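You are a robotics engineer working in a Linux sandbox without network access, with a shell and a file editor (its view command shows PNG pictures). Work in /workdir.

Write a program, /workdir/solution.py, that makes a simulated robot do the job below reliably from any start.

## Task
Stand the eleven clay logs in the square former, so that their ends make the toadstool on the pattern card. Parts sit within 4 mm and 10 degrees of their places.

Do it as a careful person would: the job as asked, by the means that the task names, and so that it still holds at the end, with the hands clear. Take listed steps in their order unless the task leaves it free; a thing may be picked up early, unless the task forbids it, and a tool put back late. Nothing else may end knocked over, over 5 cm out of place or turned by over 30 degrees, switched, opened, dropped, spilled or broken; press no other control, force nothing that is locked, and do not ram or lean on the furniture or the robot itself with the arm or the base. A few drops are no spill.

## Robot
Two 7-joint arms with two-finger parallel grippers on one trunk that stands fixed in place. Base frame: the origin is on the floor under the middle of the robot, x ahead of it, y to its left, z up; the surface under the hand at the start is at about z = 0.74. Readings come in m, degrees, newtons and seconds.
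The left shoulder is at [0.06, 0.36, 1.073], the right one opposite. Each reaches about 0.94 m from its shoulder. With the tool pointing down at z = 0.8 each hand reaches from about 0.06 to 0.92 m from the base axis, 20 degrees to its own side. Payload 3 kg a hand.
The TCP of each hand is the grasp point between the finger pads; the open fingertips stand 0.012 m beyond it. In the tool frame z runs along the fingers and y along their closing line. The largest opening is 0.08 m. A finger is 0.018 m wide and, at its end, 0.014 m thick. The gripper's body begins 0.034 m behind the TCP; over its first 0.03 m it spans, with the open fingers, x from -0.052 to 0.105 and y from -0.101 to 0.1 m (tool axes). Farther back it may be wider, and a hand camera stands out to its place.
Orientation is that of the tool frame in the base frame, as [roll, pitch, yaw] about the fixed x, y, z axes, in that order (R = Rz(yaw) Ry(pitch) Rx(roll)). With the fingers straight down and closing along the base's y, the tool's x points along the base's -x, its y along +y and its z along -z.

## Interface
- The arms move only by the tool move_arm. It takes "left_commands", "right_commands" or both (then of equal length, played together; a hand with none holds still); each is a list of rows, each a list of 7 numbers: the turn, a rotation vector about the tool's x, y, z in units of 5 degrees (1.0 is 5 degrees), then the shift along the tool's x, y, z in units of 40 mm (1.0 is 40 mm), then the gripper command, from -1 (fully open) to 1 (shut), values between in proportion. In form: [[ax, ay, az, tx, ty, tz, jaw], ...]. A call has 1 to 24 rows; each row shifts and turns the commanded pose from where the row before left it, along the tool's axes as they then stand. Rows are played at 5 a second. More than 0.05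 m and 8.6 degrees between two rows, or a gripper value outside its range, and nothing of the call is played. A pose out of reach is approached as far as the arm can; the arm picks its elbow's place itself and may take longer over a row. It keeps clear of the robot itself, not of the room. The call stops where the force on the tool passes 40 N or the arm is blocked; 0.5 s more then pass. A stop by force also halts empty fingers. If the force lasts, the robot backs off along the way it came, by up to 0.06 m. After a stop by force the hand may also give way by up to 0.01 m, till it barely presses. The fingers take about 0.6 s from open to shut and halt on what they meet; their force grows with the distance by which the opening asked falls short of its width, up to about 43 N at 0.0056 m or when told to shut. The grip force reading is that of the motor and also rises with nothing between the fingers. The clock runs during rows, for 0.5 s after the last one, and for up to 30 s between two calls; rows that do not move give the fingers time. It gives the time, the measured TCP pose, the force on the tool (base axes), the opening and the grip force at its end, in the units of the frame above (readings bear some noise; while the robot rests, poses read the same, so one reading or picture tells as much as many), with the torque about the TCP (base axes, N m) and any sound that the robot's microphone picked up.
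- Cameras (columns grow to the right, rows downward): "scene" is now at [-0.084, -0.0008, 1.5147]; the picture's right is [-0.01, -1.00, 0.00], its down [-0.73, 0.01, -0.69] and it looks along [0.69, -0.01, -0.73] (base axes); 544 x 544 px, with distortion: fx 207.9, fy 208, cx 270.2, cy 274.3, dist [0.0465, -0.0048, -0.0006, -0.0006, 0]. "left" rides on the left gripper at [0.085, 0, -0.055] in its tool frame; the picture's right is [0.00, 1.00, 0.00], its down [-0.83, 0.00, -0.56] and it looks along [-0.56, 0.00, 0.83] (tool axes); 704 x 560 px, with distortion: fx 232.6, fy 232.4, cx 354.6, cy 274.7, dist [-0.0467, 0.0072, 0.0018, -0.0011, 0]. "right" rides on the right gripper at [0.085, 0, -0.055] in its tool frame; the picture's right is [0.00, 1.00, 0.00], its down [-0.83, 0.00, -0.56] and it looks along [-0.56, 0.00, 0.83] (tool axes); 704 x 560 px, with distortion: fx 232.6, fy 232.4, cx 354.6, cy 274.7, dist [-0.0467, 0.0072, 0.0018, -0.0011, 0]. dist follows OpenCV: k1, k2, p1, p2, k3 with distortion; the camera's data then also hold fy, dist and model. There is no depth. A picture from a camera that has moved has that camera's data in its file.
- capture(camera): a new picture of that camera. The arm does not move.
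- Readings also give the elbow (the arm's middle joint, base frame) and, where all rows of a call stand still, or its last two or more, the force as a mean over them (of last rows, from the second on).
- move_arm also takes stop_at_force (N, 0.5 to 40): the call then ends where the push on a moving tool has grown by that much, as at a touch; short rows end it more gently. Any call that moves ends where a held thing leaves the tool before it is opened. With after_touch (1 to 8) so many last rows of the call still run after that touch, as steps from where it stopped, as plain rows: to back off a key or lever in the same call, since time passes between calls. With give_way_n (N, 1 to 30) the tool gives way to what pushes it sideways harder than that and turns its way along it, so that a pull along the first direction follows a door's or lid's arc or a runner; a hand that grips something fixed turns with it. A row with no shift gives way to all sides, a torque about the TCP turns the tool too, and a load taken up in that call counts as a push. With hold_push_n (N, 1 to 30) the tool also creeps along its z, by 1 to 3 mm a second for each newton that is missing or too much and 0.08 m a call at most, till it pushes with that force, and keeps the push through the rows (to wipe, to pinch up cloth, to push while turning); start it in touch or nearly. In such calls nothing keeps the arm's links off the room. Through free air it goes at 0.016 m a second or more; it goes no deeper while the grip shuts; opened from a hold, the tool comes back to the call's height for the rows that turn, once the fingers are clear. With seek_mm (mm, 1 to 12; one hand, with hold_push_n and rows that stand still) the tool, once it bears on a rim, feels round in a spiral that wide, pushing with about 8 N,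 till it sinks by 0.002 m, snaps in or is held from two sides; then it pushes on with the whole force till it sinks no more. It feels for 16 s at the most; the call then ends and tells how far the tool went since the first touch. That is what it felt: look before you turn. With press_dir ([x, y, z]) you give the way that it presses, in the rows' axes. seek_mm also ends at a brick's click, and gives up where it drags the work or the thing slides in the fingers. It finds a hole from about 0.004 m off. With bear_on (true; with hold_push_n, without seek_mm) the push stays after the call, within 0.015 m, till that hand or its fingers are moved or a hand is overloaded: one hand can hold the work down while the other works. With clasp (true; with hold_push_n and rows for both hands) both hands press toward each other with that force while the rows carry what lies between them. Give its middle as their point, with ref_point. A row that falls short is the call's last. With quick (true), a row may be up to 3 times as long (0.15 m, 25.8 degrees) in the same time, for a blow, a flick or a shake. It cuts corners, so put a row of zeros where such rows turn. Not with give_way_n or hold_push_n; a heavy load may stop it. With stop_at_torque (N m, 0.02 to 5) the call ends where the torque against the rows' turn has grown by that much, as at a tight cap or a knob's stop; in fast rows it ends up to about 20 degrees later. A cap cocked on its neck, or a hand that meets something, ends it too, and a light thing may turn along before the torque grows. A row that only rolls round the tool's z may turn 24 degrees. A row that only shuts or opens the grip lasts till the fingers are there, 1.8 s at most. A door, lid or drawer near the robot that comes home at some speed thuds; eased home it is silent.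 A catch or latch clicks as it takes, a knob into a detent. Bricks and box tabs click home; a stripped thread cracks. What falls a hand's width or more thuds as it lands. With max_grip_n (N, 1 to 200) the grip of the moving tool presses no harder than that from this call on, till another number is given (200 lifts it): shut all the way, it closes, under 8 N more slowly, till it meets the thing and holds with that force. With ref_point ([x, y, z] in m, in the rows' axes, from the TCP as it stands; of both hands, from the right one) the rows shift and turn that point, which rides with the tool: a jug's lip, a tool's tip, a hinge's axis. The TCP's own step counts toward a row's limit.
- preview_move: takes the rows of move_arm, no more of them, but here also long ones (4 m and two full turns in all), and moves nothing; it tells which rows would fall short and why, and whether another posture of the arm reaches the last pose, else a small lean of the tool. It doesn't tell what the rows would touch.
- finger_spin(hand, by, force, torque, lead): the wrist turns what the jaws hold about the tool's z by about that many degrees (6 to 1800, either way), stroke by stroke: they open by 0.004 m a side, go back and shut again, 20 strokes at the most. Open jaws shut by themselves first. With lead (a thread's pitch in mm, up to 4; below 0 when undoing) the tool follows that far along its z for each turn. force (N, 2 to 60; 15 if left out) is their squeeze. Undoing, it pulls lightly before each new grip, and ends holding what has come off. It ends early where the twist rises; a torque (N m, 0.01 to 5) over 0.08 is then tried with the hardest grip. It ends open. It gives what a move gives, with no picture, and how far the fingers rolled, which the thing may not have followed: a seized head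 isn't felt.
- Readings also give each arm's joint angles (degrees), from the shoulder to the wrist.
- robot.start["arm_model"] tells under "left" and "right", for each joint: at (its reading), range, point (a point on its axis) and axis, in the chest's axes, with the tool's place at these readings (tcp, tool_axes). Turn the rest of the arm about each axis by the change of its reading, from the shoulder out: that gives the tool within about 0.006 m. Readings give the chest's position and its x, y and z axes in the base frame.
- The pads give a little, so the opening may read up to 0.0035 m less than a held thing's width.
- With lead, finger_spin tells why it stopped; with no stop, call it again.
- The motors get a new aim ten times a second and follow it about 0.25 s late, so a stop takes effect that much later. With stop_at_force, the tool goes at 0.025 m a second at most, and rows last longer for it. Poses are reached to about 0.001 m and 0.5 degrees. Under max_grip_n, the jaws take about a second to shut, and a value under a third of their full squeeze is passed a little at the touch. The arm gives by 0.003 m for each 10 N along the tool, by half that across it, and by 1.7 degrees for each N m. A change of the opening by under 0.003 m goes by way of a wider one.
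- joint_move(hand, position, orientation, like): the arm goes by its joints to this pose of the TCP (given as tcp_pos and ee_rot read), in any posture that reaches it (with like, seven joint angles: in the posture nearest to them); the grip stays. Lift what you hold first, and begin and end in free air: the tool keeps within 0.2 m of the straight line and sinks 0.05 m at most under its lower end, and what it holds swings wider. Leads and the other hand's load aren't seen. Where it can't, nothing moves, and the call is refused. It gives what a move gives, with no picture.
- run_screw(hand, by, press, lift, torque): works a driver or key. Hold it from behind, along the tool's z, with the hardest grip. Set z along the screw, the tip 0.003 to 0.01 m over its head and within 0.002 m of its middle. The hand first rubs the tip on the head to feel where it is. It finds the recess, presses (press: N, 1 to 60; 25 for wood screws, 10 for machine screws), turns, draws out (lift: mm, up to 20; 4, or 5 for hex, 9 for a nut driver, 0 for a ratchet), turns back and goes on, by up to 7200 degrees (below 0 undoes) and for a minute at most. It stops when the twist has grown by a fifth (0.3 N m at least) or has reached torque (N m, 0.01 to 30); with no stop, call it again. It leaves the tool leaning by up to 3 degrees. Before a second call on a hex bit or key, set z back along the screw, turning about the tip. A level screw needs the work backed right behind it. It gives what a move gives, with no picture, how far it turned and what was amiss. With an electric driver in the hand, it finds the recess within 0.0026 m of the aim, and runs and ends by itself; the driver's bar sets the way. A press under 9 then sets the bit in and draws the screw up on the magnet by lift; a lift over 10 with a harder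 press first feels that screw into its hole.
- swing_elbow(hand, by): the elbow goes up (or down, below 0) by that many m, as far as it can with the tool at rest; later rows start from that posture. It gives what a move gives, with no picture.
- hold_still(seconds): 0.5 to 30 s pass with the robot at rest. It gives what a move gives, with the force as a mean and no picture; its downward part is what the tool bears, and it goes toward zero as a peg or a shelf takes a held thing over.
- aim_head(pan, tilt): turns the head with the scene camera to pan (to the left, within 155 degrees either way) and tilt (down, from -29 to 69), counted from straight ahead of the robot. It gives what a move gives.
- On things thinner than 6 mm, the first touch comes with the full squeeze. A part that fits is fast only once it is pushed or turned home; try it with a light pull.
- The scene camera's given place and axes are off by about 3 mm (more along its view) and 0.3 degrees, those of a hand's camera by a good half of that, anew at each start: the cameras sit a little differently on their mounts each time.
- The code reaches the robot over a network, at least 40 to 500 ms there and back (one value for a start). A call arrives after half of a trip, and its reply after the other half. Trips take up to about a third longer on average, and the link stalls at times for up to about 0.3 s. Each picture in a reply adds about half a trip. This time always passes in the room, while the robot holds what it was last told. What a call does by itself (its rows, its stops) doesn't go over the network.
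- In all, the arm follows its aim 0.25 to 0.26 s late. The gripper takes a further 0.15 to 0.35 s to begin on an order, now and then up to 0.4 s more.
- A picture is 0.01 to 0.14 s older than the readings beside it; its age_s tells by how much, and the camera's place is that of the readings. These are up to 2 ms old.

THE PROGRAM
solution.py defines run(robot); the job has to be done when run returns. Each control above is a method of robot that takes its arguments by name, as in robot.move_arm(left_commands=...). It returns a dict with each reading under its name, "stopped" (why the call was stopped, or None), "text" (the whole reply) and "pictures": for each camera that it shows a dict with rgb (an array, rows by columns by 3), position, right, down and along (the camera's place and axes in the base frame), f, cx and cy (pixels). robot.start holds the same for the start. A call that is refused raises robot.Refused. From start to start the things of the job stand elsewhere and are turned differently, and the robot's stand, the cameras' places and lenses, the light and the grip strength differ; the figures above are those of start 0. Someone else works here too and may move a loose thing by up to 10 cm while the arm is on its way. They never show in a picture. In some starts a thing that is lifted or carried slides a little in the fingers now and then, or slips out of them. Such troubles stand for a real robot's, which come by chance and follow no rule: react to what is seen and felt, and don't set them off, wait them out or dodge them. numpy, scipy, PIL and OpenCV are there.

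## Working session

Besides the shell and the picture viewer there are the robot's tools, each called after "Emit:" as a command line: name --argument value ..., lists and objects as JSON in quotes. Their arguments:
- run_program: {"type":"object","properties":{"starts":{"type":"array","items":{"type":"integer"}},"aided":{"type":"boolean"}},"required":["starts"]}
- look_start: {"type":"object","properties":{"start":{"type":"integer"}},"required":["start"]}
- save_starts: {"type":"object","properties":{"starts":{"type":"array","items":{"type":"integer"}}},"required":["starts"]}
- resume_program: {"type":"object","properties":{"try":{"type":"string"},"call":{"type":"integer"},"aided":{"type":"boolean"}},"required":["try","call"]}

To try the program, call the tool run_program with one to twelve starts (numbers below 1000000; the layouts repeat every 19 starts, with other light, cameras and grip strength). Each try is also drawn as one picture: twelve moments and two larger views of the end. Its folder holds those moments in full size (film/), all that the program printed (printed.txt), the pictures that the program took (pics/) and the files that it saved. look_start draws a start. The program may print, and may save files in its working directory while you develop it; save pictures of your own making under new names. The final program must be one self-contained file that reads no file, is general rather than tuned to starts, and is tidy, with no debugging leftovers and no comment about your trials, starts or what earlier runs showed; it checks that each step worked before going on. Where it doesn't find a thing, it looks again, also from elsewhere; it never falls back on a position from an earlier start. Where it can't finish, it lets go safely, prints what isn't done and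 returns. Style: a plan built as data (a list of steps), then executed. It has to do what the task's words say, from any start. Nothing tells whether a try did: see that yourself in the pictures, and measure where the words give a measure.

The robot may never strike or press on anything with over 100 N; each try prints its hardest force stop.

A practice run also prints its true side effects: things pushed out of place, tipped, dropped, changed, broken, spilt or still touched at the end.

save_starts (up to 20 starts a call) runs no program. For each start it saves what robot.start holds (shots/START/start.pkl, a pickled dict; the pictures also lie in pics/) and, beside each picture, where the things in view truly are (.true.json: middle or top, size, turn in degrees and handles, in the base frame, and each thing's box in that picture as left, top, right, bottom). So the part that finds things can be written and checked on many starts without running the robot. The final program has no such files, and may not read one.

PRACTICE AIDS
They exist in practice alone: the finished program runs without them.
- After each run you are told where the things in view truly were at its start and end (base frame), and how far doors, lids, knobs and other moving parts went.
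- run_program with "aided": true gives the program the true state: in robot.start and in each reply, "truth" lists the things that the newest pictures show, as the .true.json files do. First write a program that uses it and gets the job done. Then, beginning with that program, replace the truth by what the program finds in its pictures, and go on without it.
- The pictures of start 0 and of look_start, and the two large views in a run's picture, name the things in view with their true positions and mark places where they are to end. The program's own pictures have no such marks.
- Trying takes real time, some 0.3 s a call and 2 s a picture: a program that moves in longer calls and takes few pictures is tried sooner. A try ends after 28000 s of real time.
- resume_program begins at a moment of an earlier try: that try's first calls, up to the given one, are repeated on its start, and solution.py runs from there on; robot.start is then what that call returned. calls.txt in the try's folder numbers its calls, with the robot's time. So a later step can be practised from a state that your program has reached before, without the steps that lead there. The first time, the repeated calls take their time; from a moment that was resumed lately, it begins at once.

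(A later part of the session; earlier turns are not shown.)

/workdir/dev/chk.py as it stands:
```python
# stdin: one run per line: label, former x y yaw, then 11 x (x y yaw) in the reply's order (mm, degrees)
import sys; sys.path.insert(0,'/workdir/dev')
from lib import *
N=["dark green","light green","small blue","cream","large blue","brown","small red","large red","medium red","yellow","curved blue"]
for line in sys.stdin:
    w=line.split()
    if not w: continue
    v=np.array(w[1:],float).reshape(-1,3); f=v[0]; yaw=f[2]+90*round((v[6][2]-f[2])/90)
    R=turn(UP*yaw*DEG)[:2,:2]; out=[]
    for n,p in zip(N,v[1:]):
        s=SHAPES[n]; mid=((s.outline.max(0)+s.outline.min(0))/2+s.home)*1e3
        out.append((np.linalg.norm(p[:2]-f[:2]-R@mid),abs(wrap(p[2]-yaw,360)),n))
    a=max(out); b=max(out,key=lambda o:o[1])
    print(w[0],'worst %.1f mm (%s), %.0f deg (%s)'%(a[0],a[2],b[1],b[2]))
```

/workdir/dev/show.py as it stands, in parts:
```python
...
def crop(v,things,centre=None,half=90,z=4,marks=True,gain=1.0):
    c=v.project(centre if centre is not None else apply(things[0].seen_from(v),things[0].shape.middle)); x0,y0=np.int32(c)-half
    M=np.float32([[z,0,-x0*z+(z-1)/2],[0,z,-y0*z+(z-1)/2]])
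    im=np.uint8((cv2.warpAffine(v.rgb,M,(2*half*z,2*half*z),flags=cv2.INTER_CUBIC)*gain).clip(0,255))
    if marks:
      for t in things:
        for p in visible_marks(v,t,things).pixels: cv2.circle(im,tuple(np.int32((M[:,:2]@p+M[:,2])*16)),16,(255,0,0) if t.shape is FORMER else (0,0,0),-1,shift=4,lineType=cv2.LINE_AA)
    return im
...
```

Emit:
run_program --starts '[141,142,143,144,145,146]'

```text
start 141: the program ran to its end; ended at 674 s after 338 calls; force stops 0; side effects: none; picture: runs/059_start141/film.png
truly, at the start (base frame, m): square cane former middle [0.697, 0.161, 0.756], turned -31.0 degrees; dark green clay log middle [0.528, -0.108, 0.76], turned 79.0 degrees; light green clay log middle [0.428, 0.112, 0.76], turned -35.0 degrees; small blue clay log middle [0.652, -0.061, 0.76], turned 129.0 degrees; cream clay log middle [0.499, 0.062, 0.76], turned -45.0 degrees; large blue clay log middle [0.627, -0.181, 0.76], turned 62.0 degrees; brown clay log middle [0.489, 0.297, 0.76], turned -108.0 degrees; small red clay log middle [0.685, 0.304, 0.76], turned 56.0 degrees; large red clay log middle [0.687, 0.031, 0.76], turned 166.0 degrees; medium red clay log middle [0.709, -0.159, 0.76], turned 103.0 degrees; yellow clay log middle [0.755, -0.018, 0.76], turned 170.0 degrees; curved blue clay log middle [0.553, 0.171, 0.76], turned -73.0 degrees; baking pin middle [0.622, -0.335, 0.818], turned -90.0 degrees; baking pin middle [0.672, -0.335, 0.818], turned -90.0 degrees; tiny purple toadstool middle [0.469, 0.412, 0.758], turned -90.0 degrees; drilled pin block middle [0.672, -0.335, 0.754], turned -90.0 degrees
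truly, at the end (base frame, m): square cane former middle [0.697, 0.161, 0.756], turned -31.0 degrees; dark green clay log middle [0.679, 0.187, 0.77], turned -120.0 degrees; light green clay log middle [0.663, 0.159, 0.77], turned -121.0 degrees; small blue clay log middle [0.702, 0.185, 0.77], turned -120.0 degrees; cream clay log middle [0.687, 0.172, 0.77], turned -121.0 degrees; large blue clay log middle [0.679, 0.147, 0.77], turned -121.0 degrees; brown clay log middle [0.698, 0.161, 0.77], turned -121.0 degrees; small red clay log middle [0.725, 0.173, 0.77], turned -121.0 degrees; large red clay log middle [0.715, 0.15, 0.77], turned -121.0 degrees; medium red clay log middle [0.702, 0.134, 0.77], turned -121.0 degrees; yellow clay log middle [0.729, 0.169, 0.77], turned -121.0 degrees; curved blue clay log middle [0.706, 0.13, 0.77], turned -119.0 degrees; rose arch middle [0.605, 0.484, 0.768], turned -82.0 degrees; orange snail middle [0.546, 0.484, 0.756], turned -70.0 degrees; tiny yellow toadstool middle [0.482, 0.477, 0.758], turned -90.0 degrees; picket fence middle [0.655, 0.484, 0.755], turned -93.0 degrees
Trying to stand the small red log in its place: the small red log has moved in the fingers.
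Trying to stand the small blue log in its place: the small blue log slipped out of the fingers.
Trying to stand the small blue log in its place: the yellow log is not as it was.
The toadstool stands in the former.

start 142: the program ran to its end; ended at 479 s after 242 calls; force stops 0; side effects: none; picture: runs/059_start142/film.png
truly, at the start (base frame, m): square cane former middle [0.738, 0.1, 0.756], turned -114.0 degrees; dark green clay log middle [0.503, -0.25, 0.76], turned -166.0 degrees; light green clay log middle [0.597, 0.179, 0.76], turned 148.0 degrees; small blue clay log middle [0.778, -0.027, 0.76], turned 140.0 degrees; cream clay log middle [0.665, -0.158, 0.76], turned 43.0 degrees; large blue clay log middle [0.673, -0.27, 0.76], turned -141.0 degrees; brown clay log middle [0.466, -0.062, 0.76], turned 83.0 degrees; small red clay log middle [0.603, 0.012, 0.76], turned -114.0 degrees; large red clay log middle [0.546, -0.001, 0.76], turned 69.0 degrees; medium red clay log middle [0.677, -0.096, 0.76], turned -63.0 degrees; yellow clay log middle [0.479, 0.085, 0.76], turned 133.0 degrees; curved blue clay log middle [0.725, -0.224, 0.76], turned 103.0 degrees; baking pin middle [0.622, -0.385, 0.818], turned -90.0 degrees; baking pin middle [0.672, -0.385, 0.818], turned -90.0 degrees; blue garden seat middle [0.599, 0.36, 0.755], turned -102.0 degrees; stone well middle [0.537, 0.36, 0.75], turned -90.0 degrees
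truly, at the end (base frame, m): square cane former middle [0.738, 0.1, 0.756], turned -114.0 degrees; dark green clay log middle [0.761, 0.121, 0.77], turned 155.0 degrees; light green clay log middle [0.732, 0.135, 0.77], turned 155.0 degrees; small blue clay log middle [0.762, 0.098, 0.77], turned 156.0 degrees; cream clay log middle [0.747, 0.111, 0.77], turned 155.0 degrees; large blue clay log middle [0.722, 0.116, 0.77], turned 155.0 degrees; brown clay log middle [0.738, 0.1, 0.77], turned 155.0 degrees; small red clay log middle [0.753, 0.074, 0.77], turned 155.0 degrees; large red clay log middle [0.73, 0.081, 0.77], turned 155.0 degrees; medium red clay log middle [0.713, 0.093, 0.77], turned 155.0 degrees; yellow clay log middle [0.749, 0.071, 0.77], turned 156.0 degrees; curved blue clay log middle [0.708, 0.089, 0.77], turned 154.0 degrees; garden base middle [0.582, 0.612, 0.753], turned -90.0 degrees; rose arch middle [0.605, 0.434, 0.768], turned -82.0 degrees; orange snail middle [0.546, 0.434, 0.756], turned -70.0 degrees; steel baking rack middle [0.672, -0.535, 0.763], turned -90.0 degrees
The toadstool stands in the former.

start 143: the program ran to its end; ended at 591 s after 261 calls; force stops 0; side effects: none; picture: runs/059_start143/film.png
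truly, at the start (base frame, m): square cane former middle [0.643, -0.013, 0.756], turned 101.0 degrees; dark green clay log middle [0.489, -0.109, 0.76], turned -13.0 degrees; light green clay log middle [0.557, 0.124, 0.76], turned 54.0 degrees; small blue clay log middle [0.756, -0.048, 0.76], turned 24.0 degrees; cream clay log middle [0.726, -0.155, 0.76], turned -122.0 degrees; large blue clay log middle [0.801, -0.27, 0.76], turned 154.0 degrees; brown clay log middle [0.531, -0.046, 0.76], turned -62.0 degrees; small red clay log middle [0.761, 0.008, 0.76], turned 123.0 degrees; large red clay log middle [0.527, 0.219, 0.76], turned -129.0 degrees; medium red clay log middle [0.634, 0.097, 0.76], turned -85.0 degrees; yellow clay log middle [0.424, 0.067, 0.76], turned 106.0 degrees; curved blue clay log middle [0.622, -0.125, 0.76], turned 54.0 degrees; picket fence middle [0.652, 0.357, 0.755], turned -84.0 degrees; baking pin middle [0.622, -0.385, 0.818], turned -90.0 degrees; picket fence middle [0.699, 0.357, 0.755], turned -95.0 degrees; blue garden seat middle [0.599, 0.36, 0.755], turned -102.0 degrees
truly, at the end (base frame, m): square cane former middle [0.643, -0.013, 0.756], turned 101.0 degrees; dark green clay log middle [0.612, -0.006, 0.77], turned -80.0 degrees; light green clay log middle [0.618, -0.037, 0.77], turned -78.0 degrees; small blue clay log middle [0.631, 0.009, 0.77], turned -77.0 degrees; cream clay log middle [0.628, -0.011, 0.77], turned -80.0 degrees; large blue clay log middle [0.638, -0.035, 0.77], turned -78.0 degrees; brown clay log middle [0.643, -0.014, 0.77], turned -78.0 degrees; small red clay log middle [0.655, 0.015, 0.77], turned -79.0 degrees; large red clay log middle [0.663, -0.009, 0.77], turned -78.0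 degrees; medium red clay log middle [0.664, -0.029, 0.77], turned -78.0 degrees; yellow clay log middle [0.659, 0.014, 0.77], turned -77.0 degrees; curved blue clay log middle [0.67, -0.03, 0.77], turned -78.0 degrees; garden base middle [0.582, 0.612, 0.753], turned -90.0 degrees; rose arch middle [0.605, 0.434, 0.768], turned -82.0 degrees; steel baking rack middle [0.672, -0.535, 0.763], turned -90.0 degrees; orange snail middle [0.546, 0.434, 0.756], turned -70.0 degrees
Trying to stand the curved blue log in its place: the curved blue log is not as it was.
The toadstool stands in the former.

start 144: the program ran to its end; ended at 406 s after 220 calls; force stops 0; side effects: none; picture: runs/059_start144/film.png
truly, at the start (base frame, m): square cane former middle [0.688, -0.001, 0.756], turned -67.0 degrees; dark green clay log middle [0.629, 0.15, 0.76], turned -38.0 degrees; light green clay log middle [0.825, -0.097, 0.76], turned 74.0 degrees; small blue clay log middle [0.802, -0.02, 0.76], turned 41.0 degrees; cream clay log middle [0.748, 0.174, 0.76], turned 82.0 degrees; large blue clay log middle [0.566, 0.04, 0.76], turned 2.0 degrees; brown clay log middle [0.737, 0.114, 0.76], turned -179.0 degrees; small red clay log middle [0.712, 0.287, 0.76], turned -92.0 degrees; large red clay log middle [0.817, 0.271, 0.76], turned -59.0 degrees; medium red clay log middle [0.473, 0.08, 0.76], turned 61.0 degrees; yellow clay log middle [0.576, 0.09, 0.76], turned -82.0 degrees; curved blue clay log middle [0.709, -0.111, 0.76], turned -82.0 degrees; tiny purple toadstool middle [0.519, 0.412, 0.758], turned -90.0 degrees; stone well middle [0.587, 0.41, 0.75], turned -90.0 degrees; blue garden seat middle [0.649, 0.41, 0.755], turned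 -102.0 degrees; picket fence middle [0.702, 0.407, 0.755], turned -84.0 degrees
truly, at the end (base frame, m): square cane former middle [0.688, -0.001, 0.756], turned -67.0 degrees; dark green clay log middle [0.656, -0.001, 0.77], turned -67.0 degrees; light green clay log middle [0.668, -0.03, 0.77], turned -66.0 degrees; small blue clay log middle [0.671, 0.017, 0.77], turned -66.0 degrees; cream clay log middle [0.673, -0.002, 0.77], turned -67.0 degrees; large blue clay log middle [0.688, -0.023, 0.77], turned -66.0 degrees; brown clay log middle [0.688, -0.002, 0.77], turned -66.0 degrees; small red clay log middle [0.694, 0.029, 0.77], turned -67.0 degrees; large red clay log middle [0.706, 0.008, 0.77], turned -66.0 degrees; medium red clay log middle [0.712, -0.012, 0.77], turned -66.0 degrees; yellow clay log middle [0.699, 0.029, 0.77], turned -66.0 degrees; curved blue clay log middle [0.716, -0.013, 0.77], turned -67.0 degrees; tiny yellow toadstool middle [0.532, 0.477, 0.758], turned -90.0 degrees; tiny orange toadstool middle [0.482, 0.547, 0.758], turned -90.0 degrees; rose arch middle [0.655, 0.484, 0.768], turned -82.0 degrees; orange snail middle [0.596, 0.483, 0.756], turned -70.0 degrees
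The toadstool stands in the former.

start 145: the program ran to its end; ended at 394 s after 217 calls; force stops 0; side effects: none; picture: runs/059_start145/film.png
truly, at the start (base frame, m): square cane former middle [0.626, -0.081, 0.756], turned 13.0 degrees; dark green clay log middle [0.647, -0.354, 0.76], turned 108.0 degrees; light green clay log middle [0.664, 0.029, 0.76], turned 21.0 degrees; small blue clay log middle [0.483, 0.051, 0.76], turned -127.0 degrees; cream clay log middle [0.745, -0.044, 0.76], turned -153.0 degrees; large blue clay log middle [0.729, -0.193, 0.76], turned -104.0 degrees; brown clay log middle [0.715, 0.034, 0.76], turned -69.0 degrees; small red clay log middle [0.558, -0.18, 0.76], turned 76.0 degrees; large red clay log middle [0.477, -0.104, 0.76], turned -68.0 degrees; medium red clay log middle [0.628, -0.274, 0.76], turned -98.0 degrees; yellow clay log middle [0.592, 0.024, 0.76], turned -167.0 degrees; curved blue clay log middle [0.51, -0.181, 0.76], turned 35.0 degrees; baking pin middle [0.622, -0.485, 0.818], turned -90.0 degrees; baking pin middle [0.672, -0.485, 0.818], turned -90.0 degrees; baking pin middle [0.722, -0.485, 0.818], turned -90.0 degrees; picket fence middle [0.652, 0.257, 0.755], turned -84.0 degrees
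truly, at the end (base frame, m): square cane former middle [0.626, -0.081, 0.756], turned 13.0 degrees; dark green clay log middle [0.595, -0.075, 0.77], turned -76.0 degrees; light green clay log middle [0.602, -0.107, 0.77], turned -77.0 degrees; small blue clay log middle [0.613, -0.06, 0.77], turned -77.0 degrees; cream clay log middle [0.612, -0.08, 0.77], turned -77.0 degrees; large blue clay log middle [0.624, -0.104, 0.77], turned -76.0 degrees; brown clay log middle [0.627, -0.081, 0.77], turned -76.0 degrees; small red clay log middle [0.638, -0.053, 0.77], turned -76.0 degrees; large red clay log middle [0.646, -0.076, 0.77], turned -76.0 degrees; medium red clay log middle [0.649, -0.096, 0.77], turned -76.0 degrees; yellow clay log middle [0.642, -0.053, 0.77], turned -76.0 degrees; curved blue clay log middle [0.654, -0.098, 0.77], turned -77.0 degrees; baking pin middle [0.622, -0.485, 0.818], turned -90.0 degrees; baking pin middle [0.672, -0.485, 0.818], turned -90.0 degrees; garden base middle [0.582, 0.512, 0.753], turned -90.0 degrees; baking pin middle [0.722, -0.485, 0.818], turned -90.0 degrees
The toadstool stands in the former.

start 146: the program ran to its end; ended at 430 s after 221 calls; force stops 0; side effects: none; picture: runs/059_start146/film.png
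truly, at the start (base frame, m): square cane former middle [0.7, -0.086, 0.756], turned 154.0 degrees; dark green clay log middle [0.517, 0.005, 0.76], turned -40.0 degrees; light green clay log middle [0.582, 0.116, 0.76], turned 74.0 degrees; small blue clay log middle [0.635, 0.134, 0.76], turned 88.0 degrees; cream clay log middle [0.567, -0.118, 0.76], turned -148.0 degrees; large blue clay log middle [0.692, -0.29, 0.76], turned 157.0 degrees; brown clay log middle [0.453, -0.164, 0.76], turned 14.0 degrees; small red clay log middle [0.538, -0.3, 0.76], turned 80.0 degrees; large red clay log middle [0.455, 0.008, 0.76], turned -95.0 degrees; medium red clay log middle [0.53, -0.191, 0.76], turned -21.0 degrees; yellow clay log middle [0.752, 0.066, 0.76], turned -66.0 degrees; curved blue clay log middle [0.703, -0.227, 0.76], turned -159.0 degrees; baking pin middle [0.622, -0.485, 0.818], turned -90.0 degrees; blue garden seat middle [0.599, 0.26, 0.755], turned -102.0 degrees; picket fence middle [0.652, 0.257, 0.755], turned -84.0 degrees; stone well middle [0.537, 0.26, 0.75], turned -90.0 degrees
truly, at the end (base frame, m): square cane former middle [0.7, -0.086, 0.756], turned 154.0 degrees; dark green clay log middle [0.679, -0.062, 0.77], turned -115.0 degrees; light green clay log middle [0.664, -0.091, 0.77], turned -116.0 degrees; small blue clay log middle [0.703, -0.062, 0.77], turned -115.0 degrees; cream clay log middle [0.69, -0.076, 0.77], turned -116.0 degrees; large blue clay log middle [0.684, -0.102, 0.77], turned -116.0 degrees; brown clay log middle [0.701, -0.087, 0.77], turned -116.0 degrees; small red clay log middle [0.726, -0.072, 0.77], turned -116.0 degrees; large red clay log middle [0.718, -0.096, 0.77], turned -116.0 degrees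; medium red clay log middle [0.707, -0.113, 0.77], turned -116.0 degrees; yellow clay log middle [0.729, -0.076, 0.77], turned -114.0 degrees; curved blue clay log middle [0.711, -0.116, 0.77], turned -116.0 degrees; baking pin middle [0.622, -0.485, 0.818], turned -90.0 degrees; baking pin middle [0.672, -0.485, 0.818], turned -90.0 degrees; garden base middle [0.582, 0.512, 0.753], turned -90.0 degrees; baking pin middle [0.722, -0.485, 0.818], turned -90.0 degrees
The toadstool stands in the former.
```

```bash
cd /workdir; export OMP_NUM_THREADS=1; python dev/chk.py <<'E'
141 697 161 -31 679 187 -120 663 159 -121 702 185 -120 687 172 -121 679 147 -121 698 161 -121 725 173 -121 715 150 -121 702 134 -121 729 169 -121 706 130 -119
142 738 100 -114 761 121 155 732 135 155 762 98 156 747 111 155 722 116 155 738 100 155 753 74 155 730 81 155 713 93 155 749 71 156 708 89 154
143 643 -13 101 612 -6 -80 618 -37 -78 631 9 -77 628 -11 -80 638 -35 -78 643 -14 -78 655 15 -79 663 -9 -78 664 -29 -78 659 14 -77 670 -30 -78
144 688 -1 -67 656 -1 -67 668 -30 -66 671 17 -66 673 -2 -67 688 -23 -66 688 -2 -66 694 29 -67 706 8 -66 712 -12 -66 699 29 -66 716 -13 -67
145 626 -81 13 595 -75 -76 602 -107 -77 613 -60 -77 612 -80 -77 624 -104 -76 627 -81 -76 638 -53 -76 646 -76 -76 649 -96 -76 642 -53 -76 654 -98 -77
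146 700 -86 154 679 -62 -115 664 -91 -116 703 -62 -115 690 -76 -116 684 -102 -116 701 -87 -116 726 -72 -116 718 -96 -116 707 -113 -116 729 -76 -114 711 -116 -116
E
python - <<'E'
from PIL import Image
import glob, numpy as np
ims=[np.array(Image.open(sorted(glob.glob(f'runs/059_start{n}/pics/*.png'))[-2]).crop((235,155,475,395)).resize((300,300),Image.LANCZOS))[...,:3] for n in range(141,147)]
Image.fromarray(np.vstack([np.hstack(ims[:3]),np.hstack(ims[3:])])).save('v/a.png')
E
grep -n -E "open\(|pickle|truth|print\(|import " solution.py
```

```text
141 worst 1.5 mm (light green), 2 deg (curved blue)
142 worst 2.5 mm (medium red), 2 deg (curved blue)
143 worst 2.2 mm (yellow), 2 deg (small blue)
144 worst 2.3 mm (curved blue), 1 deg (light green)
145 worst 1.4 mm (large blue), 1 deg (dark green)
146 worst 2.1 mm (small red), 2 deg (yellow)
5:import itertools
6:import math
7:from collections import Counter
8:from contextlib import suppress
9:from dataclasses import dataclass, replace
10:from functools import cache, cached_property, partial
11:from typing import Callable
13:import cv2
14:import numpy as np
15:from scipy import ndimage
16:from scipy.linalg import block_diag
17:from scipy.spatial import ConvexHull
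18:from scipy.spatial.transform import Rotation
342:def on_print(points):
349:    rings = [face] + [on_print(np.array(corners) * MM) for _, corners in CELLS.values()]
669:            for probe in probes(colour, on_print(band(np.array(corners) * MM, 0.5 * MM, 3 * MM, 3.2 * MM)), 0.2)]
1331:    def in_the_open(self, points):
1540:            return np.all([self.in_the_open(points), np.abs(points[..., 1] - self.card.pose[1, 3]) < 0.47, *unexplained], axis=0)
2000:            print(f"Trying to {step.aim}: {trouble}.")
2013:    print("Not done: " + "; ".join(undone) + "." if undone else "The toadstool stands in the former.")
```

View /workdir/v/a.png

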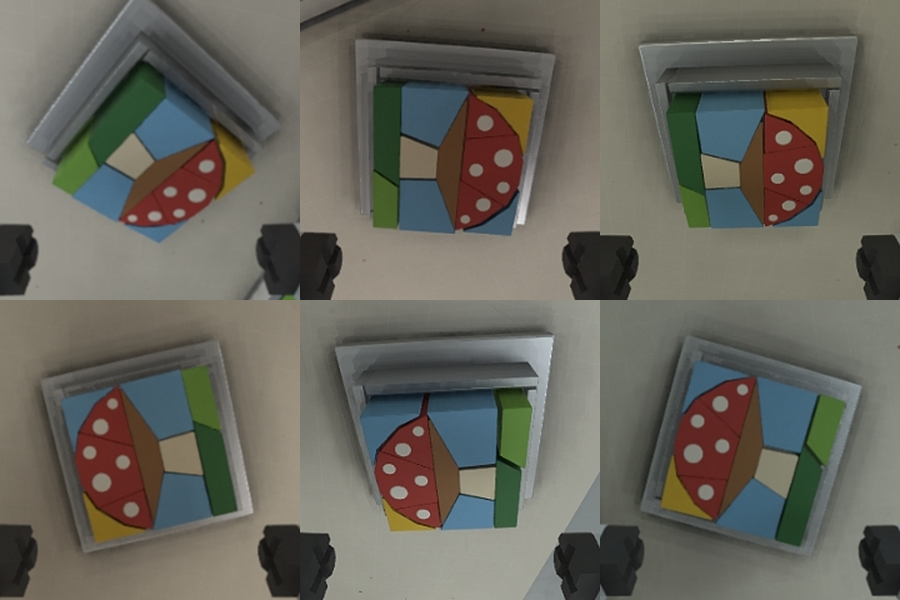

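View /workdir/runs/059_start141/film.png

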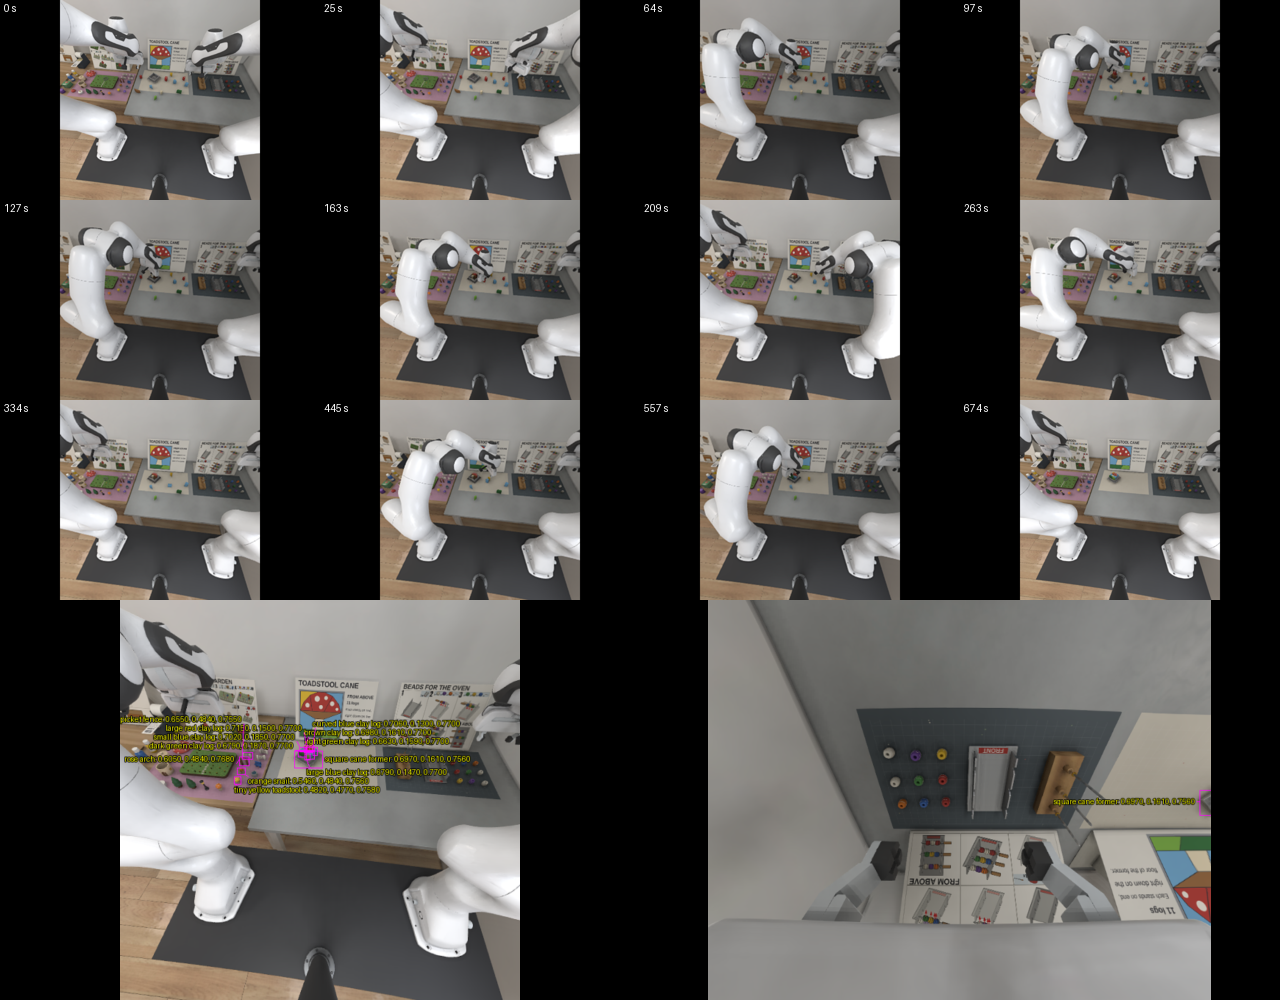

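Emit:
run_program --starts '[147,148,149,150]'

```text
start 147: the program ran to its end; ended at 421 s after 227 calls; force stops 0; side effects: none; picture: runs/060_start147/film.png
truly, at the start (base frame, m): square cane former middle [0.534, -0.193, 0.756], turned 35.0 degrees; dark green clay log middle [0.646, -0.227, 0.76], turned -66.0 degrees; light green clay log middle [0.746, 0.113, 0.76], turned -129.0 degrees; small blue clay log middle [0.731, -0.072, 0.76], turned 16.0 degrees; cream clay log middle [0.785, -0.088, 0.76], turned 127.0 degrees; large blue clay log middle [0.683, -0.053, 0.76], turned -179.0 degrees; brown clay log middle [0.759, 0.043, 0.76], turned -121.0 degrees; small red clay log middle [0.724, -0.253, 0.76], turned -105.0 degrees; large red clay log middle [0.637, 0.153, 0.76], turned 107.0 degrees; medium red clay log middle [0.83, -0.148, 0.76], turned 29.0 degrees; yellow clay log middle [0.681, -0.145, 0.76], turned 122.0 degrees; curved blue clay log middle [0.831, -0.24, 0.76], turned -121.0 degrees; baking pin middle [0.672, -0.435, 0.818], turned -90.0 degrees; baking pin middle [0.722, -0.435, 0.818], turned -90.0 degrees; blue garden seat middle [0.649, 0.31, 0.755], turned -102.0 degrees; drilled pin block middle [0.722, -0.435, 0.754], turned -90.0 degrees
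truly, at the end (base frame, m): square cane former middle [0.534, -0.193, 0.756], turned 35.0 degrees; dark green clay log middle [0.504, -0.199, 0.77], turned -54.0 degrees; light green clay log middle [0.521, -0.225, 0.77], turned -55.0 degrees; small blue clay log middle [0.515, -0.179, 0.77], turned -54.0 degrees; cream clay log middle [0.521, -0.197, 0.77], turned -54.0 degrees; large blue clay log middle [0.54, -0.215, 0.77], turned -55.0 degrees; brown clay log middle [0.535, -0.192, 0.77], turned -54.0 degrees; small red clay log middle [0.536, -0.163, 0.77], turned -55.0 degrees; large red clay log middle [0.552, -0.182, 0.77], turned -54.0 degrees; medium red clay log middle [0.562, -0.2, 0.77], turned -54.0 degrees; yellow clay log middle [0.54, -0.163, 0.77], turned -54.0 degrees; curved blue clay log middle [0.567, -0.199, 0.77], turned -55.0 degrees; garden base middle [0.632, 0.562, 0.753], turned -90.0 degrees; baking pin middle [0.672, -0.435, 0.818], turned -90.0 degrees; tiny orange toadstool middle [0.482, 0.447, 0.758], turned -90.0 degrees; baking pin middle [0.722, -0.435, 0.818], turned -90.0 degrees
The toadstool stands in the former.

start 148: the program ran to its end; ended at 637 s after 297 calls; force stops 0; side effects: none; picture: runs/060_start148/film.png
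truly, at the start (base frame, m): square cane former middle [0.749, 0.052, 0.756], turned -20.0 degrees; dark green clay log middle [0.547, 0.026, 0.76], turned 176.0 degrees; light green clay log middle [0.679, 0.225, 0.76], turned -22.0 degrees; small blue clay log middle [0.606, 0.186, 0.76], turned -65.0 degrees; cream clay log middle [0.754, -0.073, 0.76], turned -94.0 degrees; large blue clay log middle [0.884, -0.024, 0.76], turned -59.0 degrees; brown clay log middle [0.871, 0.183, 0.76], turned 117.0 degrees; small red clay log middle [0.73, 0.235, 0.76], turned 110.0 degrees; large red clay log middle [0.768, -0.182, 0.76], turned 101.0 degrees; medium red clay log middle [0.815, -0.094, 0.76], turned -40.0 degrees; yellow clay log middle [0.681, -0.093, 0.76], turned -63.0 degrees; curved blue clay log middle [0.771, -0.29, 0.76], turned 143.0 degrees; tiny purple toadstool middle [0.569, 0.362, 0.758], turned -90.0 degrees; baking pin middle [0.722, -0.385, 0.818], turned -90.0 degrees; tiny yellow toadstool middle [0.582, 0.427, 0.758], turned -90.0 degrees; stone well middle [0.637, 0.36, 0.75], turned -90.0 degrees
truly, at the end (base frame, m): square cane former middle [0.749, 0.052, 0.756], turned -20.0 degrees; dark green clay log middle [0.726, 0.075, 0.77], turned -112.0 degrees; light green clay log middle [0.714, 0.045, 0.77], turned -111.0 degrees; small blue clay log middle [0.75, 0.077, 0.77], turned -110.0 degrees; cream clay log middle [0.738, 0.062, 0.77], turned -110.0 degrees; large blue clay log middle [0.734, 0.037, 0.77], turned -111.0 degrees; brown clay log middle [0.749, 0.053, 0.77], turned -111.0 degrees; small red clay log middle [0.774, 0.07, 0.77], turned -111.0 degrees; large red clay log middle [0.768, 0.046, 0.77], turned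 -111.0 degrees; medium red clay log middle [0.759, 0.028, 0.77], turned -111.0 degrees; yellow clay log middle [0.778, 0.066, 0.77], turned -111.0 degrees; curved blue clay log middle [0.762, 0.025, 0.77], turned -110.0 degrees; tiny orange toadstool middle [0.532, 0.497, 0.758], turned -90.0 degrees; tiny yellow toadstool middle [0.582, 0.427, 0.758], turned -90.0 degrees; garden base middle [0.682, 0.612, 0.753], turned -90.0 degrees; orange snail middle [0.646, 0.433, 0.756], turned -70.0 degrees
Trying to stand the large red log in its place: the large red log is not as it was.
Trying to stand the yellow log in its place: the yellow log has moved in the fingers.
The toadstool stands in the former.

start 149: the program ran to its end; ended at 572 s after 282 calls; force stops 0; side effects: none; picture: runs/060_start149/film.png
truly, at the start (base frame, m): square cane former middle [0.736, -0.116, 0.756], turned -113.0 degrees; dark green clay log middle [0.846, -0.056, 0.76], turned 75.0 degrees; light green clay log middle [0.675, 0.098, 0.76], turned 133.0 degrees; small blue clay log middle [0.696, 0.032, 0.76], turned -85.0 degrees; cream clay log middle [0.738, 0.154, 0.76], turned -150.0 degrees; large blue clay log middle [0.62, -0.265, 0.76], turned -174.0 degrees; brown clay log middle [0.801, 0.029, 0.76], turned 135.0 degrees; small red clay log middle [0.532, -0.159, 0.76], turned 126.0 degrees; large red clay log middle [0.522, 0.054, 0.76], turned -8.0 degrees; medium red clay log middle [0.738, -0.292, 0.76], turned 15.0 degrees; yellow clay log middle [0.609, -0.041, 0.76], turned -21.0 degrees; curved blue clay log middle [0.739, -0.373, 0.76], turned 52.0 degrees; baking pin middle [0.672, -0.485, 0.818], turned -90.0 degrees; baking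 pin middle [0.722, -0.485, 0.818], turned -90.0 degrees; drilled pin block middle [0.722, -0.485, 0.754], turned -90.0 degrees; baking pin middle [0.772, -0.485, 0.818], turned -90.0 degrees
truly, at the end (base frame, m): square cane former middle [0.736, -0.116, 0.756], turned -113.0 degrees; dark green clay log middle [0.715, -0.093, 0.77], turned -114.0 degrees; light green clay log middle [0.701, -0.123, 0.77], turned -114.0 degrees; small blue clay log middle [0.738, -0.092, 0.77], turned -113.0 degrees; cream clay log middle [0.725, -0.107, 0.77], turned -114.0 degrees; large blue clay log middle [0.72, -0.133, 0.77], turned -113.0 degrees; brown clay log middle [0.736, -0.116, 0.77], turned -113.0 degrees; small red clay log middle [0.762, -0.101, 0.77], turned -114.0 degrees; large red clay log middle [0.755, -0.125, 0.77], turned -113.0 degrees; medium red clay log middle [0.744, -0.142, 0.77], turned -113.0 degrees; yellow clay log middle [0.766, -0.105, 0.77], turned -113.0 degrees; curved blue clay log middle [0.748, -0.146, 0.77], turned -115.0 degrees; baking pin middle [0.672, -0.485, 0.818], turned -90.0 degrees; garden base middle [0.632, 0.512, 0.753], turned -90.0 degrees; baking pin middle [0.722, -0.485, 0.818], turned -90.0 degrees; drilled pin block middle [0.722, -0.485, 0.754], turned -90.0 degrees
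Trying to stand the curved blue log in its place: the curved blue log is not as it was.
The toadstool stands in the former.

start 150: the program ran to its end; ended at 405 s after 225 calls; force stops 0; side effects: none; picture: runs/060_start150/film.png
truly, at the start (base frame, m): square cane former middle [0.569, 0.004, 0.756], turned -169.0 degrees; dark green clay log middle [0.677, -0.123, 0.76], turned 88.0 degrees; light green clay log middle [0.759, 0.01, 0.76], turned 142.0 degrees; small blue clay log middle [0.741, 0.159, 0.76], turned 176.0 degrees; cream clay log middle [0.454, -0.096, 0.76], turned 41.0 degrees; large blue clay log middle [0.784, -0.149, 0.76], turned -130.0 degrees; brown clay log middle [0.533, 0.101, 0.76], turned -5.0 degrees; small red clay log middle [0.698, 0.215, 0.76], turned -140.0 degrees; large red clay log middle [0.81, 0.106, 0.76], turned 30.0 degrees; medium red clay log middle [0.589, -0.152, 0.76], turned 150.0 degrees; yellow clay log middle [0.671, 0.001, 0.76], turned 38.0 degrees; curved blue clay log middle [0.635, 0.139, 0.76], turned -99.0 degrees; tiny purple toadstool middle [0.519, 0.312, 0.758], turned -90.0 degrees; stone well middle [0.587, 0.31, 0.75], turned -90.0 degrees; tiny yellow toadstool middle [0.532, 0.377, 0.758], turned -90.0 degrees; blue garden seat middle [0.649, 0.31, 0.755], turned -102.0 degrees
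truly, at the end (base frame, m): square cane former middle [0.569, 0.004, 0.756], turned -169.0 degrees; dark green clay log middle [0.539, 0.012, 0.77], turned -80.0 degrees; light green clay log middle [0.544, -0.021, 0.77], turned -79.0 degrees; small blue clay log middle [0.557, 0.026, 0.77], turned -79.0 degrees; cream clay log middle [0.555, 0.006, 0.77], turned -79.0 degrees; large blue clay log middle [0.565, -0.017, 0.77], turned -80.0 degrees; brown clay log middle [0.57, 0.005, 0.77], turned -79.0 degrees; small red clay log middle [0.582, 0.032, 0.77], turned -81.0 degrees; large red clay log middle [0.589, 0.008, 0.77], turned -80.0 degrees; medium red clay log middle [0.59, -0.013, 0.77], turned -80.0 degrees; yellow clay log middle [0.588, 0.029, 0.77], turned -82.0 degrees; curved blue clay log middle [0.595, -0.014, 0.77], turned -80.0 degrees; garden base middle [0.632, 0.562, 0.753], turned -90.0 degrees; baking pin middle [0.672, -0.435, 0.818], turned -90.0 degrees; tiny orange toadstool middle [0.482, 0.447, 0.758], turned -90.0 degrees; baking pin middle [0.722, -0.435, 0.818], turned -90.0 degrees
The toadstool stands in the former.
```

Emit:
run_program --starts '[151,152,153]'

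```text
start 151: the program ran to its end; ended at 550 s after 276 calls; force stops 0; side effects: none; picture: runs/061_start151/film.png
truly, at the start (base frame, m): square cane former middle [0.762, -0.265, 0.756], turned 95.0 degrees; dark green clay log middle [0.676, 0.162, 0.76], turned -154.0 degrees; light green clay log middle [0.52, -0.093, 0.76], turned -10.0 degrees; small blue clay log middle [0.789, 0.068, 0.76], turned -117.0 degrees; cream clay log middle [0.837, 0.154, 0.76], turned 130.0 degrees; large blue clay log middle [0.635, -0.003, 0.76], turned -54.0 degrees; brown clay log middle [0.753, 0.19, 0.76], turned 94.0 degrees; small red clay log middle [0.75, -0.119, 0.76], turned -35.0 degrees; large red clay log middle [0.562, 0.002, 0.76], turned 22.0 degrees; medium red clay log middle [0.61, 0.066, 0.76], turned 60.0 degrees; yellow clay log middle [0.707, -0.007, 0.76], turned 116.0 degrees; curved blue clay log middle [0.602, -0.145, 0.76], turned 23.0 degrees; baking pin middle [0.672, -0.435, 0.818], turned -90.0 degrees; tiny purple toadstool middle [0.519, 0.312, 0.758], turned -90.0 degrees; stone well middle [0.587, 0.31, 0.75], turned -90.0 degrees; blue garden seat middle [0.649, 0.31, 0.755], turned -102.0 degrees
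truly, at the end (base frame, m): square cane former middle [0.762, -0.265, 0.756], turned 95.0 degrees; dark green clay log middle [0.732, -0.255, 0.77], turned -84.0 degrees; light green clay log middle [0.735, -0.286, 0.77], turned -84.0 degrees; small blue clay log middle [0.752, -0.243, 0.77], turned -84.0 degrees; cream clay log middle [0.748, -0.262, 0.77], turned -84.0 degrees; large blue clay log middle [0.756, -0.287, 0.77], turned -85.0 degrees; brown clay log middle [0.762, -0.265, 0.77], turned -84.0 degrees; small red clay log middle [0.777, -0.239, 0.77], turned -85.0 degrees; large red clay log middle [0.782, -0.263, 0.77], turned -85.0 degrees; medium red clay log middle [0.782, -0.284, 0.77], turned -84.0 degrees; yellow clay log middle [0.782, -0.24, 0.77], turned -84.0 degrees; curved blue clay log middle [0.787, -0.286, 0.77], turned -84.0 degrees; garden base middle [0.632, 0.562, 0.753], turned -90.0 degrees; baking pin middle [0.672, -0.435, 0.818], turned -90.0 degrees; tiny orange toadstool middle [0.482, 0.447, 0.758], turned -90.0 degrees; baking pin middle [0.722, -0.435, 0.818], turned -90.0 degrees
Trying to stand the curved blue log in its place: the curved blue log is not as it was.
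The toadstool stands in the former.

start 152: the program ran to its end; ended at 425 s after 223 calls; force stops 0; side effects: none; picture: runs/061_start152/film.png
truly, at the start (base frame, m): square cane former middle [0.712, 0.007, 0.756], turned 70.0 degrees; dark green clay log middle [0.583, -0.153, 0.76], turned -179.0 degrees; light green clay log middle [0.696, -0.138, 0.76], turned -43.0 degrees; small blue clay log middle [0.821, 0.219, 0.76], turned 35.0 degrees; cream clay log middle [0.606, -0.015, 0.76], turned 57.0 degrees; large blue clay log middle [0.478, 0.032, 0.76], turned -125.0 degrees; brown clay log middle [0.636, 0.218, 0.76], turned -69.0 degrees; small red clay log middle [0.611, -0.283, 0.76], turned 115.0 degrees; large red clay log middle [0.542, 0.023, 0.76], turned -4.0 degrees; medium red clay log middle [0.756, -0.169, 0.76], turned -27.0 degrees; yellow clay log middle [0.756, 0.186, 0.76], turned 151.0 degrees; curved blue clay log middle [0.616, 0.149, 0.76], turned 79.0 degrees; tiny purple toadstool middle [0.469, 0.362, 0.758], turned -90.0 degrees; baking pin middle [0.622, -0.385, 0.818], turned -90.0 degrees; stone well middle [0.537, 0.36, 0.75], turned -90.0 degrees; blue garden seat middle [0.599, 0.36, 0.755], turned -102.0 degrees
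truly, at the end (base frame, m): square cane former middle [0.712, 0.007, 0.756], turned 70.0 degrees; dark green clay log middle [0.689, 0.028, 0.77], turned -110.0 degrees; light green clay log middle [0.677, -0.001, 0.77], turned -110.0 degrees; small blue clay log middle [0.712, 0.032, 0.77], turned -109.0 degrees; cream clay log middle [0.701, 0.016, 0.77], turned -110.0 degrees; large blue clay log middle [0.698, -0.008, 0.77], turned -110.0 degrees; brown clay log middle [0.713, 0.007, 0.77], turned -110.0 degrees; small red clay log middle [0.737, 0.025, 0.77], turned -110.0 degrees; large red clay log middle [0.732, 0.0, 0.77], turned -110.0 degrees; medium red clay log middle [0.722, -0.018, 0.77], turned -110.0 degrees; yellow clay log middle [0.741, 0.021, 0.77], turned -109.0 degrees; curved blue clay log middle [0.725, -0.021, 0.77], turned -113.0 degrees; garden base middle [0.582, 0.612, 0.753], turned -90.0 degrees; rose arch middle [0.605, 0.434, 0.768], turned -82.0 degrees; steel baking rack middle [0.672, -0.535, 0.763], turned -90.0 degrees; orange snail middle [0.546, 0.434, 0.756], turned -70.0 degrees
The toadstool stands in the former.

start 153: the program ran to its end; ended at 1217 s after 552 calls; force stops 0; side effects: none; picture: runs/061_start153/film.png
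truly, at the start (base frame, m): square cane former middle [0.577, -0.189, 0.756], turned -118.0 degrees; dark green clay log middle [0.739, 0.027, 0.76], turned 144.0 degrees; light green clay log middle [0.664, -0.027, 0.76], turned -132.0 degrees; small blue clay log middle [0.695, 0.15, 0.76], turned 175.0 degrees; cream clay log middle [0.54, 0.202, 0.76], turned 55.0 degrees; large blue clay log middle [0.747, -0.281, 0.76], turned 88.0 degrees; brown clay log middle [0.574, 0.08, 0.76], turned 103.0 degrees; small red clay log middle [0.72, -0.092, 0.76], turned 173.0 degrees; large red clay log middle [0.734, 0.226, 0.76], turned 178.0 degrees; medium red clay log middle [0.794, -0.192, 0.76], turned -116.0 degrees; yellow clay log middle [0.593, -0.036, 0.76], turned 151.0 degrees; curved blue clay log middle [0.649, 0.02, 0.76], turned -86.0 degrees; baking pin middle [0.622, -0.385, 0.818], turned -90.0 degrees; baking pin middle [0.672, -0.385, 0.818], turned -90.0 degrees; picket fence middle [0.652, 0.357, 0.755], turned -84.0 degrees; picket fence middle [0.699, 0.357, 0.755], turned -95.0 degrees
truly, at the end (base frame, m): square cane former middle [0.577, -0.189, 0.756], turned -118.0 degrees; dark green clay log middle [0.553, -0.208, 0.77], turned -29.0 degrees; light green clay log middle [0.581, -0.224, 0.77], turned -30.0 degrees; small blue clay log middle [0.553, -0.185, 0.77], turned -27.0 degrees; cream clay log middle [0.567, -0.199, 0.77], turned -29.0 degrees; large blue clay log middle [0.592, -0.205, 0.77], turned -28.0 degrees; brown clay log middle [0.578, -0.188, 0.77], turned -27.0 degrees; small red clay log middle [0.564, -0.162, 0.77], turned -28.0 degrees; large red clay log middle [0.587, -0.17, 0.77], turned -27.0 degrees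; medium red clay log middle [0.604, -0.182, 0.77], turned -28.0 degrees; yellow clay log middle [0.568, -0.159, 0.77], turned -25.0 degrees; curved blue clay log middle [0.609, -0.179, 0.77], turned -28.0 degrees; garden base middle [0.582, 0.612, 0.753], turned -90.0 degrees; rose arch middle [0.605, 0.434, 0.768], turned -82.0 degrees; steel baking rack middle [0.672, -0.535, 0.763], turned -90.0 degrees; orange snail middle [0.546, 0.433, 0.756], turned -70.0 degrees
Trying to stand the small blue log in its place: the dark green log is not as it was.
Trying to stand the small blue log in its place: the small blue log slipped out of the fingers.
Trying to stand the small blue log in its place: the small blue log slipped out of the fingers.
Trying to stand the small blue log in its place: the curved blue log is not as it was.
Trying to stand the small blue log in its place: the curved blue log is not as it was.
Trying to stand the light green log in its place: the light green log slipped out of the fingers.
The toadstool stands in the former.
```

```bash
cd /workdir; export OMP_NUM_THREADS=1; cat > /tmp/e.txt <<'E'
147 534 -193 35 504 -199 -54 521 -225 -55 515 -179 -54 521 -197 -54 540 -215 -55 535 -192 -54 536 -163 -55 552 -182 -54 562 -200 -54 540 -163 -54 567 -199 -55
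148 749 52 -20 726 75 -112 714 45 -111 750 77 -110 738 62 -110 734 37 -111 749 53 -111 774 70 -111 768 46 -111 759 28 -111 778 66 -111 762 25 -110
149 736 -116 -113 715 -93 -114 701 -123 -114 738 -92 -113 725 -107 -114 720 -133 -113 736 -116 -113 762 -101 -114 755 -125 -113 744 -142 -113 766 -105 -113 748 -146 -115
150 569 4 -169 539 12 -80 544 -21 -79 557 26 -79 555 6 -79 565 -17 -80 570 5 -79 582 32 -81 589 8 -80 590 -13 -80 588 29 -82 595 -14 -80
151 762 -265 95 732 -255 -84 735 -286 -84 752 -243 -84 748 -262 -84 756 -287 -85 762 -265 -84 777 -239 -85 782 -263 -85 782 -284 -84 782 -240 -84 787 -286 -84
152 712 7 70 689 28 -110 677 -1 -110 712 32 -109 701 16 -110 698 -8 -110 713 7 -110 737 25 -110 732 0 -110 722 -18 -110 741 21 -109 725 -21 -113
153 577 -189 -118 553 -208 -29 581 -224 -30 553 -185 -27 567 -199 -29 592 -205 -28 578 -188 -27 564 -162 -28 587 -170 -27 604 -182 -28 568 -159 -25 609 -179 -28
E
python dev/chk.py < /tmp/e.txt
python - <<'E'
from PIL import Image
import glob, numpy as np
ims=[np.array(Image.open(sorted(glob.glob(f'runs/06[01]_start{n}/pics/*.png'),key=lambda f:int(f.split('/')[-1].split('_')[0]))[-2]).crop((235,155,475,395)).resize((280,280),Image.LANCZOS))[...,:3] for n in range(147,154)]
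ims.append(ims[0]*0)
Image.fromarray(np.vstack([np.hstack(ims[:4]),np.hstack(ims[4:])])).save('v/a.png')
E
for k in "slipped out" "has moved in" "not as it was" " met "; do echo "$k: $(cat runs/05[89]_*/printed.txt runs/06[01]_*/printed.txt | grep -c "$k") times in $(grep -l "$k" runs/05[89]_*/printed.txt runs/06[01]_*/printed.txt | wc -l) tries"; done
cmp solution.py dev/final_g.py && echo "solution.py is the tested file"; tail -12 solution.py
```

```text
147 worst 2.3 mm (yellow), 1 deg (dark green)
148 worst 2.8 mm (curved blue), 2 deg (dark green)
149 worst 1.6 mm (small red), 2 deg (curved blue)
150 worst 2.3 mm (yellow), 3 deg (yellow)
151 worst 1.7 mm (small red), 1 deg (dark green)
152 worst 2.1 mm (large blue), 3 deg (curved blue)
153 worst 1.6 mm (small red), 3 deg (yellow)
slipped out: 6 times in 4 tries
has moved in: 4 times in 4 tries
not as it was: 9 times in 7 tries
 met : 1 times in 1 tries
solution.py is the tested file
            if step.done():
                failures[step] = 0


def run(robot):
    job = Job(robot)
    plan = make_plan(job)
    execute(plan, robot.Refused)
    for step in (plan[0], replace(plan[0], act=job.let_down), plan[-1]):
        execute([step], robot.Refused)
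    undone = [step.aim for step in plan if not step.done()]
    print("Not done: " + "; ".join(undone) + "." if undone else "The toadstool stands in the former.")
```

View /workdir/v/a.png

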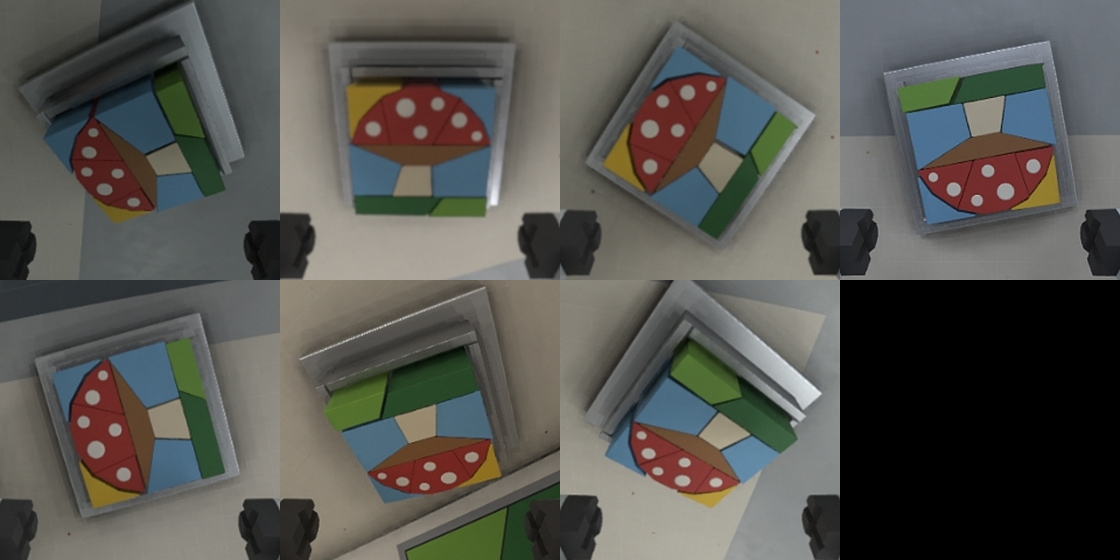

